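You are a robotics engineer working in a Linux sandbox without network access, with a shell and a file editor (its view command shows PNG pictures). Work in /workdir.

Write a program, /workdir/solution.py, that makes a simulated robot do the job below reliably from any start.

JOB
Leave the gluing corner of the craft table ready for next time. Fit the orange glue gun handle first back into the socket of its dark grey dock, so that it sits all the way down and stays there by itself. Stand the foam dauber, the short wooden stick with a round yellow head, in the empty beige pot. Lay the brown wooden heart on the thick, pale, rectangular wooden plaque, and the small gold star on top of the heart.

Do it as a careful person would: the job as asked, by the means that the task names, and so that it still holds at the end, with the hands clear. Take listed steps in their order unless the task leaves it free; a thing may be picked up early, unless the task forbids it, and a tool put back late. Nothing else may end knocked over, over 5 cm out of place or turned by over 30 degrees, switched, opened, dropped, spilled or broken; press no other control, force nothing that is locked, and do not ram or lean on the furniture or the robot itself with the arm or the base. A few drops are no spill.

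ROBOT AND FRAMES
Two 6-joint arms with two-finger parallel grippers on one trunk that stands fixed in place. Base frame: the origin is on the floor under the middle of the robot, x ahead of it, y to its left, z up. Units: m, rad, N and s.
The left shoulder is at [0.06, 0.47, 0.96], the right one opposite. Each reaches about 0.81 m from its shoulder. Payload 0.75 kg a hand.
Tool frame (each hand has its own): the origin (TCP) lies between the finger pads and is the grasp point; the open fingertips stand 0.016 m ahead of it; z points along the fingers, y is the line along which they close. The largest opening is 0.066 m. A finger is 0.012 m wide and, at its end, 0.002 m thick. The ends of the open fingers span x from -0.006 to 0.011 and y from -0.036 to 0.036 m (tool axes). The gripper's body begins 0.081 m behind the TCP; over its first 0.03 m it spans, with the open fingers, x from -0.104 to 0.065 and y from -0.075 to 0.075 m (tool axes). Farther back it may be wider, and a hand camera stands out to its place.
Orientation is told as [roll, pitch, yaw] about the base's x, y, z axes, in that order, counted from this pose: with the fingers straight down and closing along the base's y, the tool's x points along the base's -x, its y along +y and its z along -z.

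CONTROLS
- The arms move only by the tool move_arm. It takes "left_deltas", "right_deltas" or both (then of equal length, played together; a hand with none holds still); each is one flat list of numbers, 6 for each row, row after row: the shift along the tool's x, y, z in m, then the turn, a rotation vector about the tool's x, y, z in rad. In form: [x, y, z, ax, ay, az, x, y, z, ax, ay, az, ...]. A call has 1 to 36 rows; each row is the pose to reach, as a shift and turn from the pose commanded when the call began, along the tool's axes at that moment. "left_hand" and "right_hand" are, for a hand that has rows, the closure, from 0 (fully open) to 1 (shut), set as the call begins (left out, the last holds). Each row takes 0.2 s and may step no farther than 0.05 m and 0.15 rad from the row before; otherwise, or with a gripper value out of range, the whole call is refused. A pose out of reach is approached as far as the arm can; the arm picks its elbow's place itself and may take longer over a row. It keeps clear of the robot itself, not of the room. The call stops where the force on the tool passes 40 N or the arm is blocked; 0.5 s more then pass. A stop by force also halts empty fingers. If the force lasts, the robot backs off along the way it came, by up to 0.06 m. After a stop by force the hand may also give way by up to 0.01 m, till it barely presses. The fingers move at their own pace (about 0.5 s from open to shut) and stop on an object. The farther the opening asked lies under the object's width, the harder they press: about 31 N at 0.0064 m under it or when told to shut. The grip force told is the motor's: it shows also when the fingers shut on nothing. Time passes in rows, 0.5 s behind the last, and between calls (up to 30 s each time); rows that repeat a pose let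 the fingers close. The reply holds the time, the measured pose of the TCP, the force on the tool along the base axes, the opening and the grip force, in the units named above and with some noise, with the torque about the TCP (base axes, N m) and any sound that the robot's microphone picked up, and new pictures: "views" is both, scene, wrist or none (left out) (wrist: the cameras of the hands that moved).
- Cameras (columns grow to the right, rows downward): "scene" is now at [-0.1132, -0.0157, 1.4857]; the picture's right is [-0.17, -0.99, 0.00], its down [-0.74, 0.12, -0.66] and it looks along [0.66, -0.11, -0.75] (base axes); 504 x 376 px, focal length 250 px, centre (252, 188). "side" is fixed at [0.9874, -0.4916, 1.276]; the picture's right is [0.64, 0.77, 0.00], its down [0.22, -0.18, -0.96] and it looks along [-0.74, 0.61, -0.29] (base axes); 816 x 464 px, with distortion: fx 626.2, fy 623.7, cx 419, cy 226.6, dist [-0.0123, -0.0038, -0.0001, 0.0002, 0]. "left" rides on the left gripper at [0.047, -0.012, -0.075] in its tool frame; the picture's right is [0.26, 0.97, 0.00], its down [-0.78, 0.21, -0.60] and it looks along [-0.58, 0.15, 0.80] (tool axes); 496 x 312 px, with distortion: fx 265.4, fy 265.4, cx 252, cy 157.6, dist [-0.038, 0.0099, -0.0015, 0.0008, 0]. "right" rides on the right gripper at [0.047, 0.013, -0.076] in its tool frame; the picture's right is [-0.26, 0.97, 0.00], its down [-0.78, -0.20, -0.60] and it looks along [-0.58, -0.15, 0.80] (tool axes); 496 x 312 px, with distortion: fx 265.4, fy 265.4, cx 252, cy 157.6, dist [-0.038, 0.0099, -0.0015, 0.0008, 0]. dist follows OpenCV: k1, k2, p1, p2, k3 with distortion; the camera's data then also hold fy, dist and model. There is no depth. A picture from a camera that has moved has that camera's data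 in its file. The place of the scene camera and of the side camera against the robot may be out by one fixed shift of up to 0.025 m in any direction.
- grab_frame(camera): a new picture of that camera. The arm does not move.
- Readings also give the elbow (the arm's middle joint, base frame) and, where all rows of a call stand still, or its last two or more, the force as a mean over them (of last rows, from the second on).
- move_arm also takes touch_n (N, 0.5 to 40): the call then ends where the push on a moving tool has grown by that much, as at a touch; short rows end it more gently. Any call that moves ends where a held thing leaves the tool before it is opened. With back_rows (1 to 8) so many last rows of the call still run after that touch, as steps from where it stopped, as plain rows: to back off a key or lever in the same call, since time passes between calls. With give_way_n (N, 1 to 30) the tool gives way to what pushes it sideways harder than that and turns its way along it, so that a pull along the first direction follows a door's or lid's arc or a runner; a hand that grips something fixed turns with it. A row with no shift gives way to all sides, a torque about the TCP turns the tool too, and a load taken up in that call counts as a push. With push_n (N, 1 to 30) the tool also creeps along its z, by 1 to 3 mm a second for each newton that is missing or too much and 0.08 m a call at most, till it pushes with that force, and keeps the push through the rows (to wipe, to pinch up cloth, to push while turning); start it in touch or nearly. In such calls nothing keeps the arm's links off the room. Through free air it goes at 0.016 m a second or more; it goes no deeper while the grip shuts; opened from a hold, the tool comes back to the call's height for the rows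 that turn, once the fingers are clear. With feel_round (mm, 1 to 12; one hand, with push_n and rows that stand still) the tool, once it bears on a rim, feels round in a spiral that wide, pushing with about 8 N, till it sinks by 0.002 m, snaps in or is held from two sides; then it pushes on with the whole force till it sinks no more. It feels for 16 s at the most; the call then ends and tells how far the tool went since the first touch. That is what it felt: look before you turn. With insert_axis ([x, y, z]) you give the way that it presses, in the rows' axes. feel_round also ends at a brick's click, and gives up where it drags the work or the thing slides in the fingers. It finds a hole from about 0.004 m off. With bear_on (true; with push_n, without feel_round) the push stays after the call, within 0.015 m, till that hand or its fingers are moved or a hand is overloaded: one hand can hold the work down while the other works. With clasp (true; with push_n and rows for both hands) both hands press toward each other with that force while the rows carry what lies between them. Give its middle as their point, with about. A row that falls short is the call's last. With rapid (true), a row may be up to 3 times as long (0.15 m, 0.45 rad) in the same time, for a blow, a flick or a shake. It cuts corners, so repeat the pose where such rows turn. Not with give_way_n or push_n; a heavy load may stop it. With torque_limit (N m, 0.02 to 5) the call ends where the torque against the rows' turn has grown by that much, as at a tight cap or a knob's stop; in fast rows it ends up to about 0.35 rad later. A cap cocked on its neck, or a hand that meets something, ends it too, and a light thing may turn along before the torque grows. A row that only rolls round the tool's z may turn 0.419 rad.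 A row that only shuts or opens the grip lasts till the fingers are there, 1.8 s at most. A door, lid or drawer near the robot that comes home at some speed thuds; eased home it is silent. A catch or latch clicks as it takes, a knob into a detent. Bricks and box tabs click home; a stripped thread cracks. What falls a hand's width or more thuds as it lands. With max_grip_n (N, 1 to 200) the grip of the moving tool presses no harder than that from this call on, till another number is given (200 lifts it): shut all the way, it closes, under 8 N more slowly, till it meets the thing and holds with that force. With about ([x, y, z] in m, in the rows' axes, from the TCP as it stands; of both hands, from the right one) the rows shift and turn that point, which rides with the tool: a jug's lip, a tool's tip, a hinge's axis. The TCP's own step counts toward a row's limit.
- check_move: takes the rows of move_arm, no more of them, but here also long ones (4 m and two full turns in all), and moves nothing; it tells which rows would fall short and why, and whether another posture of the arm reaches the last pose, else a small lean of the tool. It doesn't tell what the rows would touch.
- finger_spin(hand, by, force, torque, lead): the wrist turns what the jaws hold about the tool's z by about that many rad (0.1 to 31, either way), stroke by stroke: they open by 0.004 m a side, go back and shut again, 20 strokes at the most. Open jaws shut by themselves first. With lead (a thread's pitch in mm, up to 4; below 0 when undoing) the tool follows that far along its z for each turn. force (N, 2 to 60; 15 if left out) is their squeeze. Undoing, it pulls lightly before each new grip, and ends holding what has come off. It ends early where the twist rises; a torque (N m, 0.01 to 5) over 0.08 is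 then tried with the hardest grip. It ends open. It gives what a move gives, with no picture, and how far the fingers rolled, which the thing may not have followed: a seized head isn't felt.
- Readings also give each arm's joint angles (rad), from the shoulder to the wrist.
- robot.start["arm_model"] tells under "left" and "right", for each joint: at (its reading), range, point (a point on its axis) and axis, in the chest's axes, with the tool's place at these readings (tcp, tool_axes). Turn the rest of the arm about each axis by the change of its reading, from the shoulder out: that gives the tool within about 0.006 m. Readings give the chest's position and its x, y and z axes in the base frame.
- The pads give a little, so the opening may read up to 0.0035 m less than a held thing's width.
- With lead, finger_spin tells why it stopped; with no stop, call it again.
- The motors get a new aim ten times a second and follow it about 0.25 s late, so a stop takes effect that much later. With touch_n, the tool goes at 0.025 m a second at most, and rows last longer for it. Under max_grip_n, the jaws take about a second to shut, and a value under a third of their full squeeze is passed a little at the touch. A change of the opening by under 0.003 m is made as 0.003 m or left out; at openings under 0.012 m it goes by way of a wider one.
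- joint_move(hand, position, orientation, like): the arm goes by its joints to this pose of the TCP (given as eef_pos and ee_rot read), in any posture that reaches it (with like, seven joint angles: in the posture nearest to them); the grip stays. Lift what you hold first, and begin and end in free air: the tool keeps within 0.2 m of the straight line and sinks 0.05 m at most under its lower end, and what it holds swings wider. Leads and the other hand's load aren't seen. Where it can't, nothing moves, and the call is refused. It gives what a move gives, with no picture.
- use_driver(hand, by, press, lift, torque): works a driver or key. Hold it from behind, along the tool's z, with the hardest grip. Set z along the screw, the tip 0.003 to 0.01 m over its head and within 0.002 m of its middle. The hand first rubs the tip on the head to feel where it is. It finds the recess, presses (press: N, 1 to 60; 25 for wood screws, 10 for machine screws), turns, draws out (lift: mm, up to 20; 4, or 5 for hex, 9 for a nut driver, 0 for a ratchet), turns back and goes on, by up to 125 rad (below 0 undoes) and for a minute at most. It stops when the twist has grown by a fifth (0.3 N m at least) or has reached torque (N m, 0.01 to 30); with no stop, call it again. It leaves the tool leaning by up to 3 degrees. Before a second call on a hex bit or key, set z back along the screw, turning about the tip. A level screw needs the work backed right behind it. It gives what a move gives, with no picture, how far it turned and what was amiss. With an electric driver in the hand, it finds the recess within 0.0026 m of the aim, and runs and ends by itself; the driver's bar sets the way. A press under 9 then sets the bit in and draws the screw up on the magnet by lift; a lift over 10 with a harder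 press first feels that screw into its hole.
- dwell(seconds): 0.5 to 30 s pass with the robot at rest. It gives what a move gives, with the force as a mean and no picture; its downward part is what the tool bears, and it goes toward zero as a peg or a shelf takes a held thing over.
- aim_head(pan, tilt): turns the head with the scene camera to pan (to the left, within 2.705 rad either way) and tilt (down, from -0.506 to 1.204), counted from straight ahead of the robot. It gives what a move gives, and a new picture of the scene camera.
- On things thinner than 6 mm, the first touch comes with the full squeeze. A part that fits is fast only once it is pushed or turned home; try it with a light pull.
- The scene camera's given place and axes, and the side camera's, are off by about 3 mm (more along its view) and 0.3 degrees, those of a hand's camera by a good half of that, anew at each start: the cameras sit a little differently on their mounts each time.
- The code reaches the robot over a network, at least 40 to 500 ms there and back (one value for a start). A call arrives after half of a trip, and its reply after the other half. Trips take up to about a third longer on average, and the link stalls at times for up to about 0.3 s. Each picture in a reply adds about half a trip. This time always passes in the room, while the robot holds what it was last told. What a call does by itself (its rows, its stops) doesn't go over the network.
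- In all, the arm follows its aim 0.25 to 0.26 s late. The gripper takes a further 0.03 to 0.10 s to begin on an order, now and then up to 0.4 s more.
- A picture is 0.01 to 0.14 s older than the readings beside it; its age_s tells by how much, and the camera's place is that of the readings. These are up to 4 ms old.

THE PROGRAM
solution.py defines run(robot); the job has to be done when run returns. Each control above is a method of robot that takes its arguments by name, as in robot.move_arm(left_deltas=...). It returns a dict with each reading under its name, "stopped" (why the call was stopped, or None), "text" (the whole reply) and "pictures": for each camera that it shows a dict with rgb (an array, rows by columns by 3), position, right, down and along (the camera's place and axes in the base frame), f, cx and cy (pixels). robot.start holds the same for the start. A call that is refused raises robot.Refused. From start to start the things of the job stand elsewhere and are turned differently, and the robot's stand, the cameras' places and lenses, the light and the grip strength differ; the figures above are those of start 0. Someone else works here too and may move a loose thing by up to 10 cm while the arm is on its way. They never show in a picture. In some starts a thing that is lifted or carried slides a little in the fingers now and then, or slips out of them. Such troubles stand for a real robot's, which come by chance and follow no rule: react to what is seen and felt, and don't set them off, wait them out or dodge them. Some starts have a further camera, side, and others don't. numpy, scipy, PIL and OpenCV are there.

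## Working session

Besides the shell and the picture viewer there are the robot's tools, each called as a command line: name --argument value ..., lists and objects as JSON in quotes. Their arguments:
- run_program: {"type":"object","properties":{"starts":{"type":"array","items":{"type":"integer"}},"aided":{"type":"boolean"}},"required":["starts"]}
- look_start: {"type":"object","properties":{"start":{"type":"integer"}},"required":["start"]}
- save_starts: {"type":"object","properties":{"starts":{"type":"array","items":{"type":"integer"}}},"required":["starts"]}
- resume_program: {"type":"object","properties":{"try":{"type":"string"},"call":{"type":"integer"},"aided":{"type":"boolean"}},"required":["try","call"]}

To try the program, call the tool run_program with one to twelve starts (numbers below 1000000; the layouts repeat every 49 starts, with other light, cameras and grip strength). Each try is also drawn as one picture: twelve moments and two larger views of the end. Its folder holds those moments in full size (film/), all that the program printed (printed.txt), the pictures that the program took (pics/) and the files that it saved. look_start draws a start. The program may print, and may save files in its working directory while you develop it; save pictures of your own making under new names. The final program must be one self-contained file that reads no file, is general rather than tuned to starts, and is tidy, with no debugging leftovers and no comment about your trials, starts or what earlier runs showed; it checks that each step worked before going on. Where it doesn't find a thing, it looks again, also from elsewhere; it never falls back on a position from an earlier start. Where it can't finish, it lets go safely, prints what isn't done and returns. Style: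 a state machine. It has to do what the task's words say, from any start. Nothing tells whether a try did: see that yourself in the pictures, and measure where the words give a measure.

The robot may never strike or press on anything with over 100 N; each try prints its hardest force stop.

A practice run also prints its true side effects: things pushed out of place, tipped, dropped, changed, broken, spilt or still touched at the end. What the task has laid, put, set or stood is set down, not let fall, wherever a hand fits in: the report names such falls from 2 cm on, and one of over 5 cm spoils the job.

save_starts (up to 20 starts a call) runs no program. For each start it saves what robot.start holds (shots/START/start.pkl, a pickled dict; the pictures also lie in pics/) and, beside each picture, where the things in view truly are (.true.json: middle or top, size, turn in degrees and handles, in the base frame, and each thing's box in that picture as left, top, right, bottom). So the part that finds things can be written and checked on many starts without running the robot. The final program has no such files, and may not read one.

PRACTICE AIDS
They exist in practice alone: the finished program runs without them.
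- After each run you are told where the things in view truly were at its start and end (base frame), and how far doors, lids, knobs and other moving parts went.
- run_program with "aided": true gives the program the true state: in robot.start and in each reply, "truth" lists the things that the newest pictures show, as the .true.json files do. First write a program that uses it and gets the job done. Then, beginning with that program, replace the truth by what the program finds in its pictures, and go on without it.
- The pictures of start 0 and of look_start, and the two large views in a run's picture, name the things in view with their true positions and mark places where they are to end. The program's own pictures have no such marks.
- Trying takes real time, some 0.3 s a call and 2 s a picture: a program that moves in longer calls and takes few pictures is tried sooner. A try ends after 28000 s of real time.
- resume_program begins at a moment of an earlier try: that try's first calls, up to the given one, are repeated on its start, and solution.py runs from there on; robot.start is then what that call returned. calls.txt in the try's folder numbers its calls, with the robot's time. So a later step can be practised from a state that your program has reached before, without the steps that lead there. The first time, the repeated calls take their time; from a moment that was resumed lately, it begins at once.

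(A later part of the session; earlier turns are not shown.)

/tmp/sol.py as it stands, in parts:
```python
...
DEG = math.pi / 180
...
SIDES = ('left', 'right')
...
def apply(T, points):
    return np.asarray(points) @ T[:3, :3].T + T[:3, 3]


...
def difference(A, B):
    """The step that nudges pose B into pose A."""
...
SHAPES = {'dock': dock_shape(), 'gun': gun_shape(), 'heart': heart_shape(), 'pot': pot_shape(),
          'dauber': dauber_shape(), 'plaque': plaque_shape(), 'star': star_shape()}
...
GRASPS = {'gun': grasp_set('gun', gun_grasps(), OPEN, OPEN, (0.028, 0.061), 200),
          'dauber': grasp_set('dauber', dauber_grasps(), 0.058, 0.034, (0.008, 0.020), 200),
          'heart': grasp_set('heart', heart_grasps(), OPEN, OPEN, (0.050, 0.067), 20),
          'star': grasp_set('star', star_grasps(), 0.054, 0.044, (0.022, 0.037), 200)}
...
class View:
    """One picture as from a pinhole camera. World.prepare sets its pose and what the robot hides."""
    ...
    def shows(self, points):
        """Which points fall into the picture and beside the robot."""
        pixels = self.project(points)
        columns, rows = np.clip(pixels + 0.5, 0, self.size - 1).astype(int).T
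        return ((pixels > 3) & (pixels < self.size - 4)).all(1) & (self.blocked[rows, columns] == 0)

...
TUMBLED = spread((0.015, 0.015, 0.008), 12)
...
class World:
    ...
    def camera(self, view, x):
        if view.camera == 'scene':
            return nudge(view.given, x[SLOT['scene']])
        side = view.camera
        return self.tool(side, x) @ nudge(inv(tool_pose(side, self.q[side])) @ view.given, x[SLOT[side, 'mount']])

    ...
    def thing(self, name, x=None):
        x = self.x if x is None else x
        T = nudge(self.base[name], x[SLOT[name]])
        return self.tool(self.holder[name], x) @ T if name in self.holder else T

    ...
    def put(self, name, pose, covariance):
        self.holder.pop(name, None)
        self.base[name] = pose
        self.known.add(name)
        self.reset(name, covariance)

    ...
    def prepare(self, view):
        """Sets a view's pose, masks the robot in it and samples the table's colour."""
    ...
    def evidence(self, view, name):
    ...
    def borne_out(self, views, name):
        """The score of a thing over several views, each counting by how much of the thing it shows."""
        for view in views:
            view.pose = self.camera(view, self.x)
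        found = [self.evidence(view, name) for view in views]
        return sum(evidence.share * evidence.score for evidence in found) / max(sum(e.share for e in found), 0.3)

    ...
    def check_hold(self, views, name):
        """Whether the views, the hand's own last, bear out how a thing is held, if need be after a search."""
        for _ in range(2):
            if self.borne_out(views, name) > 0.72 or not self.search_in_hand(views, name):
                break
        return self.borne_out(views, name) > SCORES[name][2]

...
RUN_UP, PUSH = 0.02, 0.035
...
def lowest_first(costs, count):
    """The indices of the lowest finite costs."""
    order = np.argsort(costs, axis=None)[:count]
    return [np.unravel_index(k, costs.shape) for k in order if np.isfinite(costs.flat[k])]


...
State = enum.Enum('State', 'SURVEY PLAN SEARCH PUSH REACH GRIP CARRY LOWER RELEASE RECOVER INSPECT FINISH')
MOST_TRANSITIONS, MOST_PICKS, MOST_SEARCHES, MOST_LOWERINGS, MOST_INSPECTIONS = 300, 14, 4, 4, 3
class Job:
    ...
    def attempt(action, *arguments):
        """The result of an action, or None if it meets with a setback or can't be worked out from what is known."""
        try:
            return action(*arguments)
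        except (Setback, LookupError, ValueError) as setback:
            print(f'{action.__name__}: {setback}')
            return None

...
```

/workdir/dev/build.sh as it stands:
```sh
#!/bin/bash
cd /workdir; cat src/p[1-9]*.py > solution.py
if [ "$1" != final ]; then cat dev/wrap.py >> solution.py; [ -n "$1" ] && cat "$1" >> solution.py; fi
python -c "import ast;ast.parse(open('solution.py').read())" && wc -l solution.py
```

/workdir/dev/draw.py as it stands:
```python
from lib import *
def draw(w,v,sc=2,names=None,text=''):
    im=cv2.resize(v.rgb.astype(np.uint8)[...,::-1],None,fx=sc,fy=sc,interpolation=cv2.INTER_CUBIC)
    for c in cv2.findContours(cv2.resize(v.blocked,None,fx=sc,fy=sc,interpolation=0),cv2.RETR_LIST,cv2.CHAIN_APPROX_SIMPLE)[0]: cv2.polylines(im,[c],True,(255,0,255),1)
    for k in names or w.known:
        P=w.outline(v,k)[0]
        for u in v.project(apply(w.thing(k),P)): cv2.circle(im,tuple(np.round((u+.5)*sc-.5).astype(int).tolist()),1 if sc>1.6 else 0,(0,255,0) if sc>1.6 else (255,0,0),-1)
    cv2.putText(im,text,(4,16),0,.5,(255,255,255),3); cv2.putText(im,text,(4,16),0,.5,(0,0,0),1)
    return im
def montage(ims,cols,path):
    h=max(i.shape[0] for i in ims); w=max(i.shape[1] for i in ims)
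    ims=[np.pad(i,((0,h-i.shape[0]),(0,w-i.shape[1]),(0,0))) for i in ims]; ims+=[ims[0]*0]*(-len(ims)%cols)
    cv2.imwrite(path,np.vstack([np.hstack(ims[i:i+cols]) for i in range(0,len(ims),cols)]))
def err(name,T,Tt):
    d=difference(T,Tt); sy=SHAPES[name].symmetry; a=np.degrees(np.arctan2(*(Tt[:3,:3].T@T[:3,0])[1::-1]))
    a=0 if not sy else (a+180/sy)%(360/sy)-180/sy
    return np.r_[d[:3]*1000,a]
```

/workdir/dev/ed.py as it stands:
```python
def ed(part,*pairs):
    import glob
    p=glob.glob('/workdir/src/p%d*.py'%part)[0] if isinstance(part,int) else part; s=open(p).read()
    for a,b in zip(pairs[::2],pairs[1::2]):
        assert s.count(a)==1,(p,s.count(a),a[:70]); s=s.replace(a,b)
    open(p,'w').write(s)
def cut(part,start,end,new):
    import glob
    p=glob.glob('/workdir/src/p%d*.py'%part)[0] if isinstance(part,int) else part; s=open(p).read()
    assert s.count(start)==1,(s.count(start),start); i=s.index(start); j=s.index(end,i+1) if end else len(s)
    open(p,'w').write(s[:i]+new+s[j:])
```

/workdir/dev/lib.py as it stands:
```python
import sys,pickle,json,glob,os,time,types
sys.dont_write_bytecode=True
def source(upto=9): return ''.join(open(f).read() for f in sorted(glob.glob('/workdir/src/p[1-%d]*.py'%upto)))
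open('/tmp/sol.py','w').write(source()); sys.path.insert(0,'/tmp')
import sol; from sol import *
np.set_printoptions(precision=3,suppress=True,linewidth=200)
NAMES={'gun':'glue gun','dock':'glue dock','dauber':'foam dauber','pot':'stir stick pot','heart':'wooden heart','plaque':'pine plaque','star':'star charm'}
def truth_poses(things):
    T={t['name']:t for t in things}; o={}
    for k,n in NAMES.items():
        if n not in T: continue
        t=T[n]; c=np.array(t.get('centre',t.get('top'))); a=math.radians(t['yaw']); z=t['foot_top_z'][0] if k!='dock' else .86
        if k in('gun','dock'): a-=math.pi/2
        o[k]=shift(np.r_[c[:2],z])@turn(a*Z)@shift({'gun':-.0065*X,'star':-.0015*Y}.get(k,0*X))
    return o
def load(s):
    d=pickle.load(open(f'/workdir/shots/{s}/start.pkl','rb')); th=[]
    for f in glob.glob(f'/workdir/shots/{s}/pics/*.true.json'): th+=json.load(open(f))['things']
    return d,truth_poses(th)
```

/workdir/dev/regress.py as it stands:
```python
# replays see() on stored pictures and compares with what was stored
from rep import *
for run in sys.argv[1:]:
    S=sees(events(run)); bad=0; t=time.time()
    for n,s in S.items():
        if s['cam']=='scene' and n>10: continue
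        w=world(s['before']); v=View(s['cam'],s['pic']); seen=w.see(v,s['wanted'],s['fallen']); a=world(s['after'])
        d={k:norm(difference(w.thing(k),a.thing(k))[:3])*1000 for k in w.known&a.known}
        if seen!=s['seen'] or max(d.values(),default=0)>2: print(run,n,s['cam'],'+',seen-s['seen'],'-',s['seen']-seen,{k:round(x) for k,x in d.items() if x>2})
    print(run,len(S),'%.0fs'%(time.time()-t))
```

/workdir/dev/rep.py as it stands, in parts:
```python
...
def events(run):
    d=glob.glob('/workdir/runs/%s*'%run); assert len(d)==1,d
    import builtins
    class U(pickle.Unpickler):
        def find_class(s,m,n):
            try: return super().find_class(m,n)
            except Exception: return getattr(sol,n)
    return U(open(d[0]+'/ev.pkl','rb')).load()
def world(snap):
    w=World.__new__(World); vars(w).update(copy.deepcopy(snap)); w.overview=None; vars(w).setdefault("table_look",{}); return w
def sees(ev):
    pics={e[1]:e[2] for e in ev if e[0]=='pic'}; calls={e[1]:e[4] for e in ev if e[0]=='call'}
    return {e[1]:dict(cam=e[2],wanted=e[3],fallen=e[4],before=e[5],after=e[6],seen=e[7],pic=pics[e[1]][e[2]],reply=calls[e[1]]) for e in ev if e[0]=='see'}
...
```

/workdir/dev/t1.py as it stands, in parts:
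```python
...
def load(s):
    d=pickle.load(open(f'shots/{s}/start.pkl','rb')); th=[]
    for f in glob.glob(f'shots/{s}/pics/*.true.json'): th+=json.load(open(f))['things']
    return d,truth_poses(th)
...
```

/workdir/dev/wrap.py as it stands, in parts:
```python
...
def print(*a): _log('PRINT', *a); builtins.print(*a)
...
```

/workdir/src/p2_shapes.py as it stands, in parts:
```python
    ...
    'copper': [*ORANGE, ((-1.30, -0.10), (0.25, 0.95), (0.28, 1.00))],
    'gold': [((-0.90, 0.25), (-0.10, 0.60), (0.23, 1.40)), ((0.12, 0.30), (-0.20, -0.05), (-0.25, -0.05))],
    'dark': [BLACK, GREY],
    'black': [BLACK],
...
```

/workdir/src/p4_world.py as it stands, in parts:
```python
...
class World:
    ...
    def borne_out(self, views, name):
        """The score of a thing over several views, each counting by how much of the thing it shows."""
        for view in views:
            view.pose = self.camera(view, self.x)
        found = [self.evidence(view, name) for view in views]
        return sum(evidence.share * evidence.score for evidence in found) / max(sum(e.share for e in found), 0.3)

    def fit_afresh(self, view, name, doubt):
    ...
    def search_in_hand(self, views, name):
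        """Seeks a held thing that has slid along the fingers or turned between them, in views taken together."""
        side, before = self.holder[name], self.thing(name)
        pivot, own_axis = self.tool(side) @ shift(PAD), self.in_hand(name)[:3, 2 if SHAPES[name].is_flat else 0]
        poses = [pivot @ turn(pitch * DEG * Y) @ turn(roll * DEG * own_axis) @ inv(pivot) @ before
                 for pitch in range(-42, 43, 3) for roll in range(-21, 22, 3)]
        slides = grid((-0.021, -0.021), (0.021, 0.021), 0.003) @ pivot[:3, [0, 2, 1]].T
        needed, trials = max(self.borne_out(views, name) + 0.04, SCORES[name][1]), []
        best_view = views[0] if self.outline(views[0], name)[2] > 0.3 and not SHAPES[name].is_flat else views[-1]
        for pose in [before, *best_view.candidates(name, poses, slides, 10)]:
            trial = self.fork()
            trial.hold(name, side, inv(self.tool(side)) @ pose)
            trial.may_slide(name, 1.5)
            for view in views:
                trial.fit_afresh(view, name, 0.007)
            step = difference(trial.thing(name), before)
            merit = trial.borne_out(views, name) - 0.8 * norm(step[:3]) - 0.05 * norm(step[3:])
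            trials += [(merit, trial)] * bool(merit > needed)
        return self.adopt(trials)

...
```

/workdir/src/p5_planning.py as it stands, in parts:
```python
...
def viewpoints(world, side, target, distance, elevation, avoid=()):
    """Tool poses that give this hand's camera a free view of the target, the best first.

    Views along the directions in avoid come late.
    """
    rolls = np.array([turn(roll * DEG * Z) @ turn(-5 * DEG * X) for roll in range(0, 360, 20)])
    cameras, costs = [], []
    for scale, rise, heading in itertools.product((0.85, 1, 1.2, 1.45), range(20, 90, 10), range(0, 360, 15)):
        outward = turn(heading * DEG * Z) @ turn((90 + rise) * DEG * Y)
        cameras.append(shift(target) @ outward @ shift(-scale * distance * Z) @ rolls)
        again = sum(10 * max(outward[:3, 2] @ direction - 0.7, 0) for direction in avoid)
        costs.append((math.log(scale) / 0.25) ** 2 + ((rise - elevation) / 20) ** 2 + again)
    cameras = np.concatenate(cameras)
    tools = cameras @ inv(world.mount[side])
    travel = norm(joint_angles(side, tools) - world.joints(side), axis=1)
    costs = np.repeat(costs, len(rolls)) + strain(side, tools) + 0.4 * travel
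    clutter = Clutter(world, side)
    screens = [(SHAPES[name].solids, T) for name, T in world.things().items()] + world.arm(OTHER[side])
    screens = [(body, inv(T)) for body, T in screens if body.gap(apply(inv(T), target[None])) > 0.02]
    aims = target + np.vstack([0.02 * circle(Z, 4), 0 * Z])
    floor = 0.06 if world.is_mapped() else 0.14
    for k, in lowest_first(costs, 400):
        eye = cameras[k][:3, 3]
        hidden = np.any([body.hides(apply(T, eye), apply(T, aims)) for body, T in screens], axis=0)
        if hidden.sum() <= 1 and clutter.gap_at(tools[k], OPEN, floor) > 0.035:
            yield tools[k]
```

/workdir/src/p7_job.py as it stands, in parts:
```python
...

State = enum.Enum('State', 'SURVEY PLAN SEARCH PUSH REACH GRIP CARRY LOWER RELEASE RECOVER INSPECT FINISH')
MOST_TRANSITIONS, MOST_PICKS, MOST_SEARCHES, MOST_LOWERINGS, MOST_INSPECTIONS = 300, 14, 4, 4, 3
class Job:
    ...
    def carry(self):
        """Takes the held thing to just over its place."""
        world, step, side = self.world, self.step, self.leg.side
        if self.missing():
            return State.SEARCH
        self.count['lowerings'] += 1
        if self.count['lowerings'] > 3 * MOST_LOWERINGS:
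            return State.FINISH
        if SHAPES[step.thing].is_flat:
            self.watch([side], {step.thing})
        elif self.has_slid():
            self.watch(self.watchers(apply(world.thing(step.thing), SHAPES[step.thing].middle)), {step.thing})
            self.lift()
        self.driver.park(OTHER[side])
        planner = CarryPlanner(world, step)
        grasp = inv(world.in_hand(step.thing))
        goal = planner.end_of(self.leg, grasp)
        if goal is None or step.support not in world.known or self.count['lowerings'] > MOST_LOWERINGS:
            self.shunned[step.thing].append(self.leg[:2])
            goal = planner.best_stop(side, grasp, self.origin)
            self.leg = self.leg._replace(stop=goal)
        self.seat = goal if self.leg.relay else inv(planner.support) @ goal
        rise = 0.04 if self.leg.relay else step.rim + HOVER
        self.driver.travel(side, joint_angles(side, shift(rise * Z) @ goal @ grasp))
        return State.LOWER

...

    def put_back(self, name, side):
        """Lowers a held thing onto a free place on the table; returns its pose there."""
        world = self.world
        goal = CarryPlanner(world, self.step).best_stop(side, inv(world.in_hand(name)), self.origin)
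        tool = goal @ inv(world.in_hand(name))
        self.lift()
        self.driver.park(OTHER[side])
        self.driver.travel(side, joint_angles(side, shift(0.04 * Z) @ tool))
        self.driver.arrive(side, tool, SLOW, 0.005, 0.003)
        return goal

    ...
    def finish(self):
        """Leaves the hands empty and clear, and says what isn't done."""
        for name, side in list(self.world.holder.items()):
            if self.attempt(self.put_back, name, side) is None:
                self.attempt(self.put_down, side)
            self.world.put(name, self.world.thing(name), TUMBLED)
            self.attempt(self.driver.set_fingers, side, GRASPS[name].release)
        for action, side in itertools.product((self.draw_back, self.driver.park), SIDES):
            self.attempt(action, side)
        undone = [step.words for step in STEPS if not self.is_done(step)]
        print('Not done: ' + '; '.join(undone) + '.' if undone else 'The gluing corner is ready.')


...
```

View /tmp/v.png

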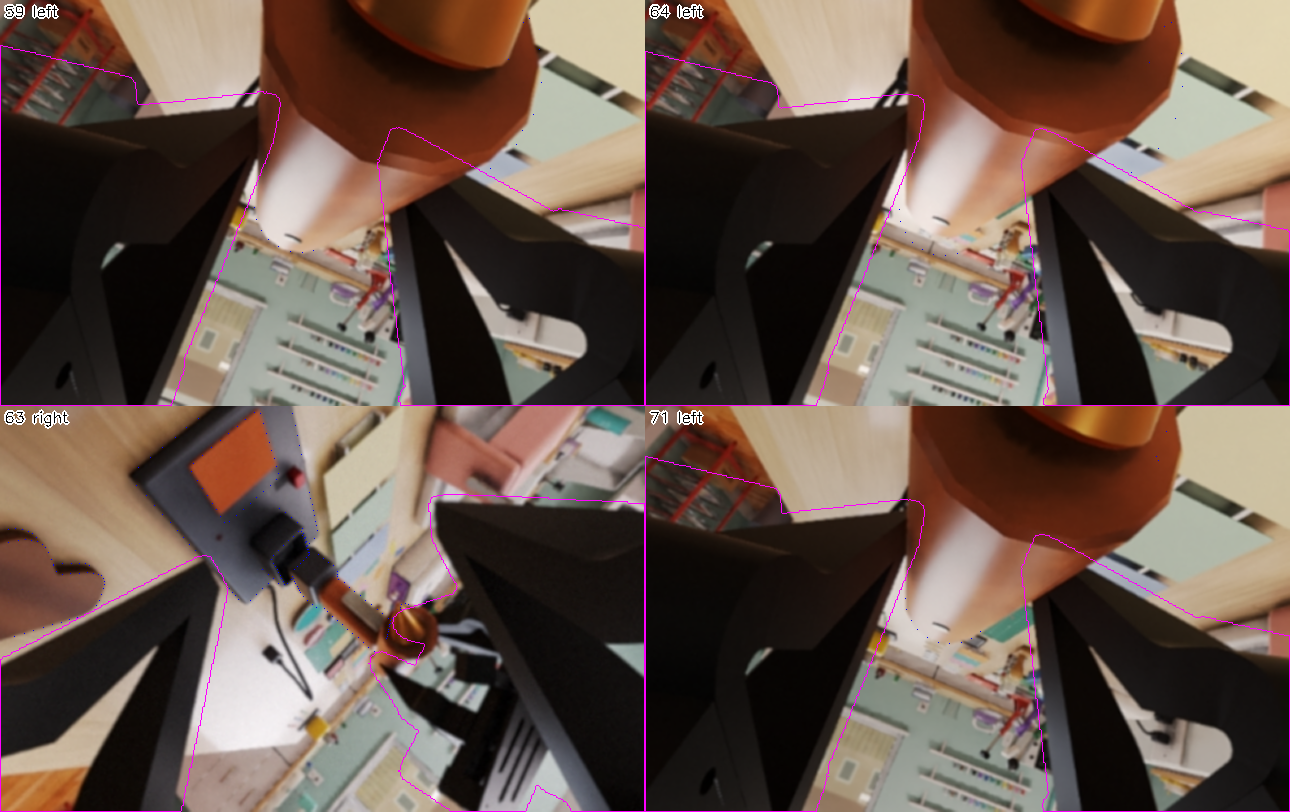

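```bash
cd /workdir/dev; export PYTHONPATH=.:$PYTHONPATH; cat > adopt.py <<'EOF'
from rep import *
def err(w,calls,n):
    T={t['name']:t for k in sorted(calls) if n-40<k<=n for t in calls[k].get('truth',[])}
    now={t['name']:t for t in calls[n].get('truth',[])}
    if 'glue gun' not in now or 'glue dock' not in T: return None
    g,E=now['glue gun'],w.thing('gun'); true=np.array(g['centre'])-np.r_[T['glue dock']['top'][:2],.86]
    return (apply(E,(.0065,0,.0685))-w.thing('dock')[:3,3]-true)*1000
for d in sorted(glob.glob('/workdir/runs/02[23]_*')):
    run=os.path.basename(d); ev=pickle.load(open(d+'/ev.pkl','rb')) if 0 else None
    try: ev=events(run)
    except Exception as e: print(run,e); continue
    S=sees(ev); calls={e[1]:e[4] for e in ev if e[0]=='call'}
    for e in ev:
        if e[0]!='hold' or 'gun' not in e[2]['holder']: continue
        n=e[1]; a,b=world(S[n]['after']),world(e[2])
        if norm(a.thing('gun')[:2,3]-a.thing('dock')[:2,3])>.03: continue
        st=difference(a.thing('gun'),b.thing('gun'))
        if norm(st)<1e-6: continue
        V=[View(u['cam'],u['pic']) for u in (S[n-1],S[n])]; [a.prepare(v) for v in V]
        ea,eb=err(a,calls,n),err(b,calls,n)
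        if ea is None: continue
        print(run,n,'%.2f->%.2f'%(a.borne_out(V,'gun'),b.borne_out(V,'gun')),'d %.1f'%(norm(st[:3])*1000),'err %.1f -> %.1f'%(norm(ea[:2]),norm(eb[:2])))
EOF
python adopt.py
```

```text
022_start24 56 0.58->0.67 d 0.2 err 1.0 -> 1.0
022_start24 65 0.49->0.56 d 1.0 err 0.7 -> 1.4
022_start24 75 0.31->0.66 d 15.7 err 7.2 -> 0.3
022_start24 80 0.54->0.63 d 2.2 err 1.0 -> 0.3
022_start26 97 0.68->0.72 d 0.8 err 2.1 -> 3.0
022_start27 26 0.43->0.90 d 16.3 err 9.4 -> 0.3
022_start28 75 0.61->0.77 d 0.5 err 1.5 -> 1.5
022_start30 54 0.63->0.73 d 4.5 err 3.4 -> 1.5
022_start30 63 0.66->0.73 d 1.1 err 1.5 -> 2.0
023_start29 64 0.37->0.49 d 11.6 err 1.9 -> 6.2
023_start29 71 0.31->0.71 d 10.5 err 5.7 -> 0.5
023_start32 58 0.65->0.74 d 0.4 err 1.5 -> 1.4
023_start36 62 0.44->0.78 d 9.3 err 6.5 -> 1.7
023_start37 69 0.51->0.76 d 6.6 err 6.8 -> 0.6
023_start37 77 0.63->0.69 d 3.3 err 1.4 -> 4.3
023_start39 59 0.71->0.75 d 0.7 err 0.5 -> 0.7
023_start39 63 0.52->0.74 d 6.3 err 5.2 -> 0.6
```

```bash
cd /workdir/dev; export PYTHONPATH=.:$PYTHONPATH; python - <<'EOF'
from ed import *
ed(2,"""    'gold': [((-0.90, 0.25), (-0.10, 0.60), (0.23, 1.40)), ((0.12, 0.30), (-0.20, -0.05), (-0.25, -0.05))],
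""","""    'gold': [((-0.90, 0.25), (-0.10, 0.60), (0.23, 1.40)), ((0.12, 0.30), (-0.20, -0.05), (-0.25, -0.05)),
             ((-1.70, -0.90), (0.00, 0.50), (0.50, 1.40))],
""")
ed(4,'''        """The score of a thing over several views, each counting by how much of the thing it shows."""
        for view in views:
            view.pose = self.camera(view, self.x)
        found = [self.evidence(view, name) for view in views]
        return sum(evidence.share * evidence.score for evidence in found) / max(sum(e.share for e in found), 0.3)
''','''        """The score of a held thing over several views, each counting by how much of the thing it shows.

        A flat thing lies in the hand's shadow, so that its colour tells little.
        """
        for view in views:
            view.pose = self.camera(view, self.x)
        found = [self.evidence(view, name) for view in views]
        scores = [evidence.edges if SHAPES[name].is_flat else evidence.score for evidence in found]
        shares = [evidence.share for evidence in found]
        return np.dot(shares, scores) / max(sum(shares), 0.3)
''',"self.borne_out(views, name) + 0.04,","self.borne_out(views, name) + 0.08,")
ed(5,"""    for k, in lowest_first(costs, 400):
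        eye""","""    for k, in lowest_first(costs, 3000):
        eye""")
ed(7,"""State = enum.Enum('State', 'SURVEY PLAN SEARCH PUSH REACH GRIP CARRY LOWER RELEASE RECOVER INSPECT FINISH')""",
"""State = enum.Enum('State', 'SURVEY PLAN SEARCH PUSH REACH GRIP CARRY LOWER RELEASE RECOVER SET_ASIDE INSPECT FINISH')""",
"""> 3 * MOST_LOWERINGS:
            return State.FINISH""","""> 2 * MOST_LOWERINGS:
            return State.SET_ASIDE""",
'''    def put_back(self, name, side):
        """Lowers a held thing onto a free place on the table; returns its pose there."""''','''    def set_aside(self):
        """Gives up a carry: lets go of the thing on a free place, or else straight below."""
        world = self.world
        for name, side in list(world.holder.items()):
            if self.attempt(self.put_back, name, side) is None:
                self.attempt(self.put_down, side)
            world.put(name, world.thing(name), TUMBLED)
            world.confirmed.discard(name)
            self.fallen.add(name)
            self.attempt(self.driver.set_fingers, side, GRASPS[name].release)
        for side in SIDES:
            self.attempt(self.draw_back, side)
        return State.PLAN

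    def put_back(self, name, side):
        """Lowers a held thing onto a free place on the table; returns its pose there."""''',
'''        for name, side in list(self.world.holder.items()):
            if self.attempt(self.put_back, name, side) is None:
                self.attempt(self.put_down, side)
            self.world.put(name, self.world.thing(name), TUMBLED)
            self.attempt(self.driver.set_fingers, side, GRASPS[name].release)
        for action, side in itertools.product((self.draw_back, self.driver.park), SIDES):
            self.attempt(action, side)
''','''        self.set_aside()
        for side in SIDES:
            self.attempt(self.driver.park, side)
''')
EOF
cd ..; dev/build.sh; cd dev; grep -n "HOLD" ../runs/023_start39/log.txt | tail -22 | cut -c1-100; cat fake.py | head -50
```

```text
2346 solution.py
75:   59 HOLD 0.72 -> 0.76 d0.7,0.2 1.9s ERR [0.6 0.3 1.6] yaw 0 tilt [-1.3  0.5] 1
80:   63 HOLD 0.53 -> 0.74 d6.3,3.8 4.5s ERR [-0.4  0.4  1.8] yaw 0 tilt [0.6 3.2] 3
111:   86 HOLD 0.89 -> 0.89 d0.0,0.0 0.0s
116:   90 HOLD 0.85 -> 0.85 d0.0,0.0 0.0s
120:   93 HOLD 0.82 -> 0.82 d0.0,0.0 0.0s
178:  135 HOLD 0.69 -> 0.96 d1.4,3.0 1.3s
184:  139 HOLD 0.89 -> 0.89 d0.0,0.0 0.0s
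188:  142 HOLD 0.88 -> 0.88 d0.0,0.0 0.0s
192:  145 HOLD 0.85 -> 0.85 d0.0,0.0 0.0s
219:  166 HOLD 0.66 -> 0.66 d0.0,0.0 1.2s
224:  169 HOLD 0.54 -> 0.67 d10.6,48.0 2.0s
230:  171 HOLD 0.61 -> 0.73 d17.9,23.2 1.1s
236:  173 HOLD 0.71 -> 0.71 d0.0,0.0 0.9s
242:  175 HOLD 0.61 -> 0.79 d11.9,20.3 1.0s
248:  177 HOLD 0.61 -> 0.80 d1.6,3.4 1.0s
254:  179 HOLD 0.68 -> 0.83 d0.4,4.0 1.0s
260:  181 HOLD 0.72 -> 0.72 d0.0,0.0 0.0s
266:  183 HOLD 0.79 -> 0.79 d0.0,0.0 0.0s
272:  185 HOLD 0.66 -> 0.77 d17.9,12.2 1.0s
278:  187 HOLD 0.51 -> 0.73 d18.4,15.8 1.1s
284:  189 HOLD 0.58 -> 0.82 d2.4,6.7 0.8s
290:  191 HOLD 0.63 -> 0.76 d20.8,4.5 0.8s
# kinematic dry run with perfect sight
import sys,os; sys.path.insert(0,'/workdir/dev')
from lib import load,np,pickle,time
os.makedirs('/tmp/fake',exist_ok=True); os.chdir('/tmp/fake'); sys.path.insert(0,'/workdir')
import solution as S
from solution import *
class Robot:
    class Refused(Exception): pass
    def __init__(s,n):
        s.start,s.W=load(n); s.st={k:v for k,v in s.start.items() if k!='pictures'}; s.T={h:read_pose(s.st,h) for h in SIDES}; s.held={}; s.st['text']=''; s.rows=0
    def aim_head(s,**k): return dict(s.st)
    def grab_frame(s,camera):
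        p=dict(s.start['pictures'][camera])
        if camera!='scene':
            C=s.T[camera]@J.world.mount[camera]; p.update(position=C[:3,3],right=C[:3,0],down=C[:3,1],along=C[:3,2])
        return dict(s.st,pictures={camera:p})
    def move_arm(s,**k):
        for h in SIDES:
            if h+'_deltas' not in k: continue
            d=np.reshape(k[h+'_deltas'],(-1,6)); assert len(d)<=36; e=np.diff(np.vstack([np.zeros(6),d]),axis=0); s.rows+=len(d)
            assert norm(e[:,:3],axis=1).max()<.05 and norm(e[:,3:],axis=1).max()<.15,e
            s.st['time']+=.2*len(d)+.5
            s.T[h]=s.T[h]@nudge(IDENTITY,d[-1]); T=s.T[h]
            s.st[h+'_eef_pos']=T[:3,3]; s.st[h+'_ee_rot']=Rotation.from_matrix((T@FINGERS_DOWN)[:3,:3]).as_euler('xyz')
            if h in s.held: s.W[s.held[h][0]]=T@s.held[h][1]
            if h+'_hand' in k:
                w=OPEN*(1-k[h+'_hand']); s.held.pop(h,None)
                if w==0: n=J.step.thing; w=np.mean(GRASPS[n].widths); s.held[h]=(n,inv(T)@s.W[n])
                s.st[h+'_grip_width']=w
            if 'views' in k: return s.grab_frame('scene' if k['views']=='scene' else h)
        return dict(s.st)
def see(self,view,wanted,fallen=()):
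    self.prepare(view); seen=set()
    for n in SHAPES:
        if n not in self.known and view.camera=='scene': self.put(n,R.W[n],NEWLY_FOUND)
    for n in self.known:
        if self.outline(view,n)[2]>.15: seen.add(n)
    if view.camera=='scene': self.overview=view
    return seen
S._see=see; S.Lag.at=lambda s,h:0*h
def bare(s,name):
    G=grid(*WORK_AREA,.025)+TABLE*Z; L=apply(inv(s.thing('dock')),G)
    return list(G[(L[:,1]<.25)&(L[:,1]>-.1)&(L[:,0]<.29)&(L[:,0]>-.03)])
World.bare_spots=bare
World.evidence=lambda s,v,n: Evidence(s.outline(v,n)[2],.9,.9)
for n in map(int,sys.argv[1:]):
    R=Robot(n); J=Job(R); S._JOB[:]=[J]; S._N[0]=0; t=time.time(); S._log('=====',n); J.run(); print(n,'calls',S._N[0],'pics',sum(e[0]=='pic' for e in S._EV),'robot %.0fs cpu %.0fs'%(R.st['time'],time.time()-t)); S._EV.clear()
```

```bash
cd /workdir/dev; export PYTHONPATH=.:$PYTHONPATH; cat > rehold.py <<'EOF'
from rep import *
for run in sys.argv[1:]:
    ev=events(run); S=sees(ev); out=[]
    for e in ev:
        if e[0]!='hold': continue
        n=e[1]; a,b=world(S[n]['after']),world(e[2]); name=next(iter(a.holder))
        if not SHAPES[name].is_flat: continue
        us=[S[n-1],S[n]] if n-1 in S and S[n-1]['cam']!=S[n]['cam'] and name in S[n-1]['before']['holder'] else [S[n]]
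        V=[View(u['cam'],u['pic']) for u in us]; [a.prepare(v) for v in V]
        T=a.thing(name); s0=a.borne_out(V,name); ok=a.check_hold(V,name); d=difference(a.thing(name),T); d0=difference(b.thing(name),T)
        if norm(d)>1e-6 or norm(d0)>1e-6 or not ok: print(run,n,name,len(V),'%.2f->%.2f'%(s0,a.borne_out(V,name)),ok,'new d %.1f,%.0f'%(norm(d[:3])*1000,norm(d[3:])/DEG),'old d %.1f,%.0f'%(norm(d0[:3])*1000,norm(d0[3:])/DEG),flush=True)
EOF
python rehold.py 023_start39 023_start31 023_start33 023_start29 023_start32 023_start34 023_start36 023_start37 023_start38 021_start9 021_start11 021_start22 021_start26
```

```text
023_start39 135 heart 1 0.70->0.99 True new d 1.4,3 old d 1.4,3
023_start39 169 star 2 0.96->0.96 True new d 0.0,0 old d 10.6,48
023_start39 171 star 1 0.72->0.72 True new d 0.0,0 old d 17.9,23
023_start39 175 star 1 0.79->0.79 True new d 0.0,0 old d 11.9,20
023_start39 177 star 1 0.80->0.80 True new d 0.0,0 old d 1.6,3
023_start39 179 star 1 0.73->0.73 True new d 0.0,0 old d 0.4,4
023_start39 185 star 1 0.75->0.75 True new d 0.0,0 old d 17.9,12
023_start39 187 star 1 0.69->0.83 True new d 7.9,22 old d 18.4,16
023_start39 189 star 1 0.68->0.87 True new d 12.9,6 old d 2.4,7
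023_start39 191 star 1 0.74->0.74 True new d 0.0,0 old d 20.8,5
023_start31 204 star 2 0.96->0.96 True new d 0.0,0 old d 2.3,6
023_start33 238 star 1 0.52->0.96 True new d 3.9,7 old d 3.9,7
023_start29 145 heart 2 0.76->0.76 True new d 0.0,0 old d 0.6,0Traceback (most recent call last):
  File "/workdir/dev/rehold.py", line 3, in <module>
    ev=events(run); S=sees(ev); out=[]
  File "/workdir/dev/rep.py", line 11, in events
    return U(open(d[0]+'/ev.pkl','rb')).load()
             ~~~~^^^^^^^^^^^^^^^^^^^^^
FileNotFoundError: [Errno 2] No such file or directory: '/workdir/runs/021_start9/ev.pkl'
```

```bash
cd /workdir/dev; export PYTHONPATH=.:$PYTHONPATH; cat > flatscore.py <<'EOF'
from rep import *
R={'star':{1:[],2:[]},'heart':{1:[],2:[]}}
for run in sys.argv[1:]:
    try: ev=events(run)
    except Exception: continue
    S=sees(ev)
    for e in ev:
        if e[0]!='hold': continue
        n=e[1]; a=world(e[2]); name=next(iter(a.holder))
        if not SHAPES[name].is_flat or run.endswith('39') and n>168: continue
        us=[S[n-1],S[n]] if n-1 in S and S[n-1]['cam']!=S[n]['cam'] and name in S[n-1]['before']['holder'] else [S[n]]
        V=[View(u['cam'],u['pic']) for u in us]; [a.prepare(v) for v in V]
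        R[name][len(V)].append(round(a.borne_out(V,name),2))
for k in R:
    for j in R[k]: print(k,j,np.sort(R[k][j]).tolist())
EOF
python flatscore.py $(ls ../runs | grep -E '^02[13]_')
```

```text
star 1 [0.84, 0.93, 0.95, 0.96, 0.96, 0.96, 0.97, 0.97, 0.97, 0.97, 0.98, 0.99]
star 2 [0.91, 0.91, 0.92, 0.93, 0.94, 0.95, 0.95, 0.96, 0.96, 0.96, 0.96, 0.97, 0.97, 0.97, 0.97, 0.97, 0.98, 0.98, 0.98, 0.98, 0.98, 0.98, 0.98, 0.99]
heart 1 [0.88, 0.91, 0.94, 0.98, 0.98, 0.99, 0.99, 0.99, 1.0]
heart 2 [0.78, 0.82, 0.85, 0.89, 0.9, 0.91, 0.91, 0.91, 0.91, 0.92, 0.93, 0.94, 0.94, 0.94, 0.95, 0.95, 0.96, 0.96, 0.96, 0.96, 0.96, 0.96, 0.96, 0.97, 0.98, 0.98, 0.99]
```

```bash
cd /workdir/dev; export PYTHONPATH=.:$PYTHONPATH; python - <<'EOF'
from ed import *
ed(4,"[evidence.edges if SHAPES[name].is_flat","[evidence.edges ** 2 if SHAPES[name].is_flat",
"so that its colour tells little.","so that its colour tells little and its edges count twice.")
EOF
cd ..; dev/build.sh; cd dev; python rehold.py 023_start39 023_start31 023_start33 023_start29 023_start32 023_start34 023_start36 023_start37 023_start38 021_start11 021_start22 021_start26; timeout 500 python fake.py 2 3
```

```text
2346 solution.py
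023_start39 135 heart 1 0.49->0.99 True new d 1.3,3 old d 1.4,3
023_start39 169 star 2 0.91->0.91 True new d 0.0,0 old d 10.6,48
023_start39 171 star 1 0.52->0.83 True new d 19.0,20 old d 17.9,23
023_start39 175 star 1 0.63->0.85 True new d 13.2,16 old d 11.9,20
023_start39 177 star 1 0.64->0.89 True new d 9.9,20 old d 1.6,3
023_start39 179 star 1 0.53->0.81 True new d 8.6,15 old d 0.4,4
023_start39 183 star 1 0.67->0.92 True new d 5.3,12 old d 0.0,0
023_start39 185 star 1 0.56->0.81 True new d 10.8,24 old d 17.9,12
023_start39 187 star 1 0.47->0.69 True new d 7.9,22 old d 18.4,16
023_start39 189 star 1 0.47->0.77 True new d 21.9,6 old d 2.4,7
023_start39 191 star 1 0.54->0.71 True new d 14.2,9 old d 20.8,5
023_start31 204 star 2 0.92->0.92 True new d 0.0,0 old d 2.3,6
023_start33 238 star 1 0.27->0.92 True new d 3.9,7 old d 3.9,7
023_start29 145 heart 2 0.57->0.73 True new d 0.6,0 old d 0.6,0
023_start29 168 star 1 0.71->0.92 True new d 3.2,3 old d 0.0,0
The gluing corner is ready.
2 calls 165 pics 63 robot 292s cpu 13s
The gluing corner is ready.
3 calls 138 pics 52 robot 244s cpu 10sTraceback (most recent call last):
  File "/workdir/dev/rehold.py", line 3, in <module>
    ev=events(run); S=sees(ev); out=[]
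  File "/workdir/dev/rep.py", line 11, in events
    return U(open(d[0]+'/ev.pkl','rb')).load()
             ~~~~^^^^^^^^^^^^^^^^^^^^^
FileNotFoundError: [Errno 2] No such file or directory: '/workdir/runs/021_start11/ev.pkl'
```

```bash
cd /workdir/dev; export PYTHONPATH=.:$PYTHONPATH; timeout 560 python regress.py 023_start39 023_start36 023_start32; cat st2.py | head -30
```

```text
023_start39 72 16s
023_start36 65 19s
023_start32 68 20s
from rep import *
for d in sorted(glob.glob('/workdir/runs/*/ev.pkl')):
    run=d.split('/')[-2]
    if run<'008': continue
    try: ev=events(run)
    except Exception as x: print(run,'x'); continue
    calls={e[1]:e for e in ev if e[0]=='call'}
    st=[e for e in ev if e[0]=='state' and e[2]=='GRIP']
    for e in st:
        w,dd,j=pickle.loads(e[3])
        if j['step']!=3: continue
        n=e[1]; W=world(w); T=W.thing('star'); side=j['leg'][0]; tool=W.tool(side)
        tr=lambda k:[(t['centre'],t['yaw'],t['tilt']) for t in calls[k][4].get('truth',[]) if t['name']=='star charm']
        a,b=tr(n),tr(n+1)
        yy=math.degrees(math.atan2(tool[1,1],tool[0,1]))
        my=math.degrees(math.atan2(T[1,0],T[0,0]))
        if a and b: print(run,n,'my',(T[:2,3]*1000).round(1),'yaw %.0f'%my,'truth',a[0][0][:2],a[0][1],'->',b[0][1],'tilt',b[0][2],'diff%%72 %.0f'%((a[0][1]-my)%72),'close dir in truth frame after %%72 %.0f'%((yy-b[0][1])%72),'w %.1f'%(calls[n+1][4][side+'_grip_width']*1000))
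import json
print({tuple(t['size']) for f in glob.glob('/workdir/shots/*/pics/000_scene.true.json') for t in json.load(open(f))['things'] if t['name']=='star charm'})
```

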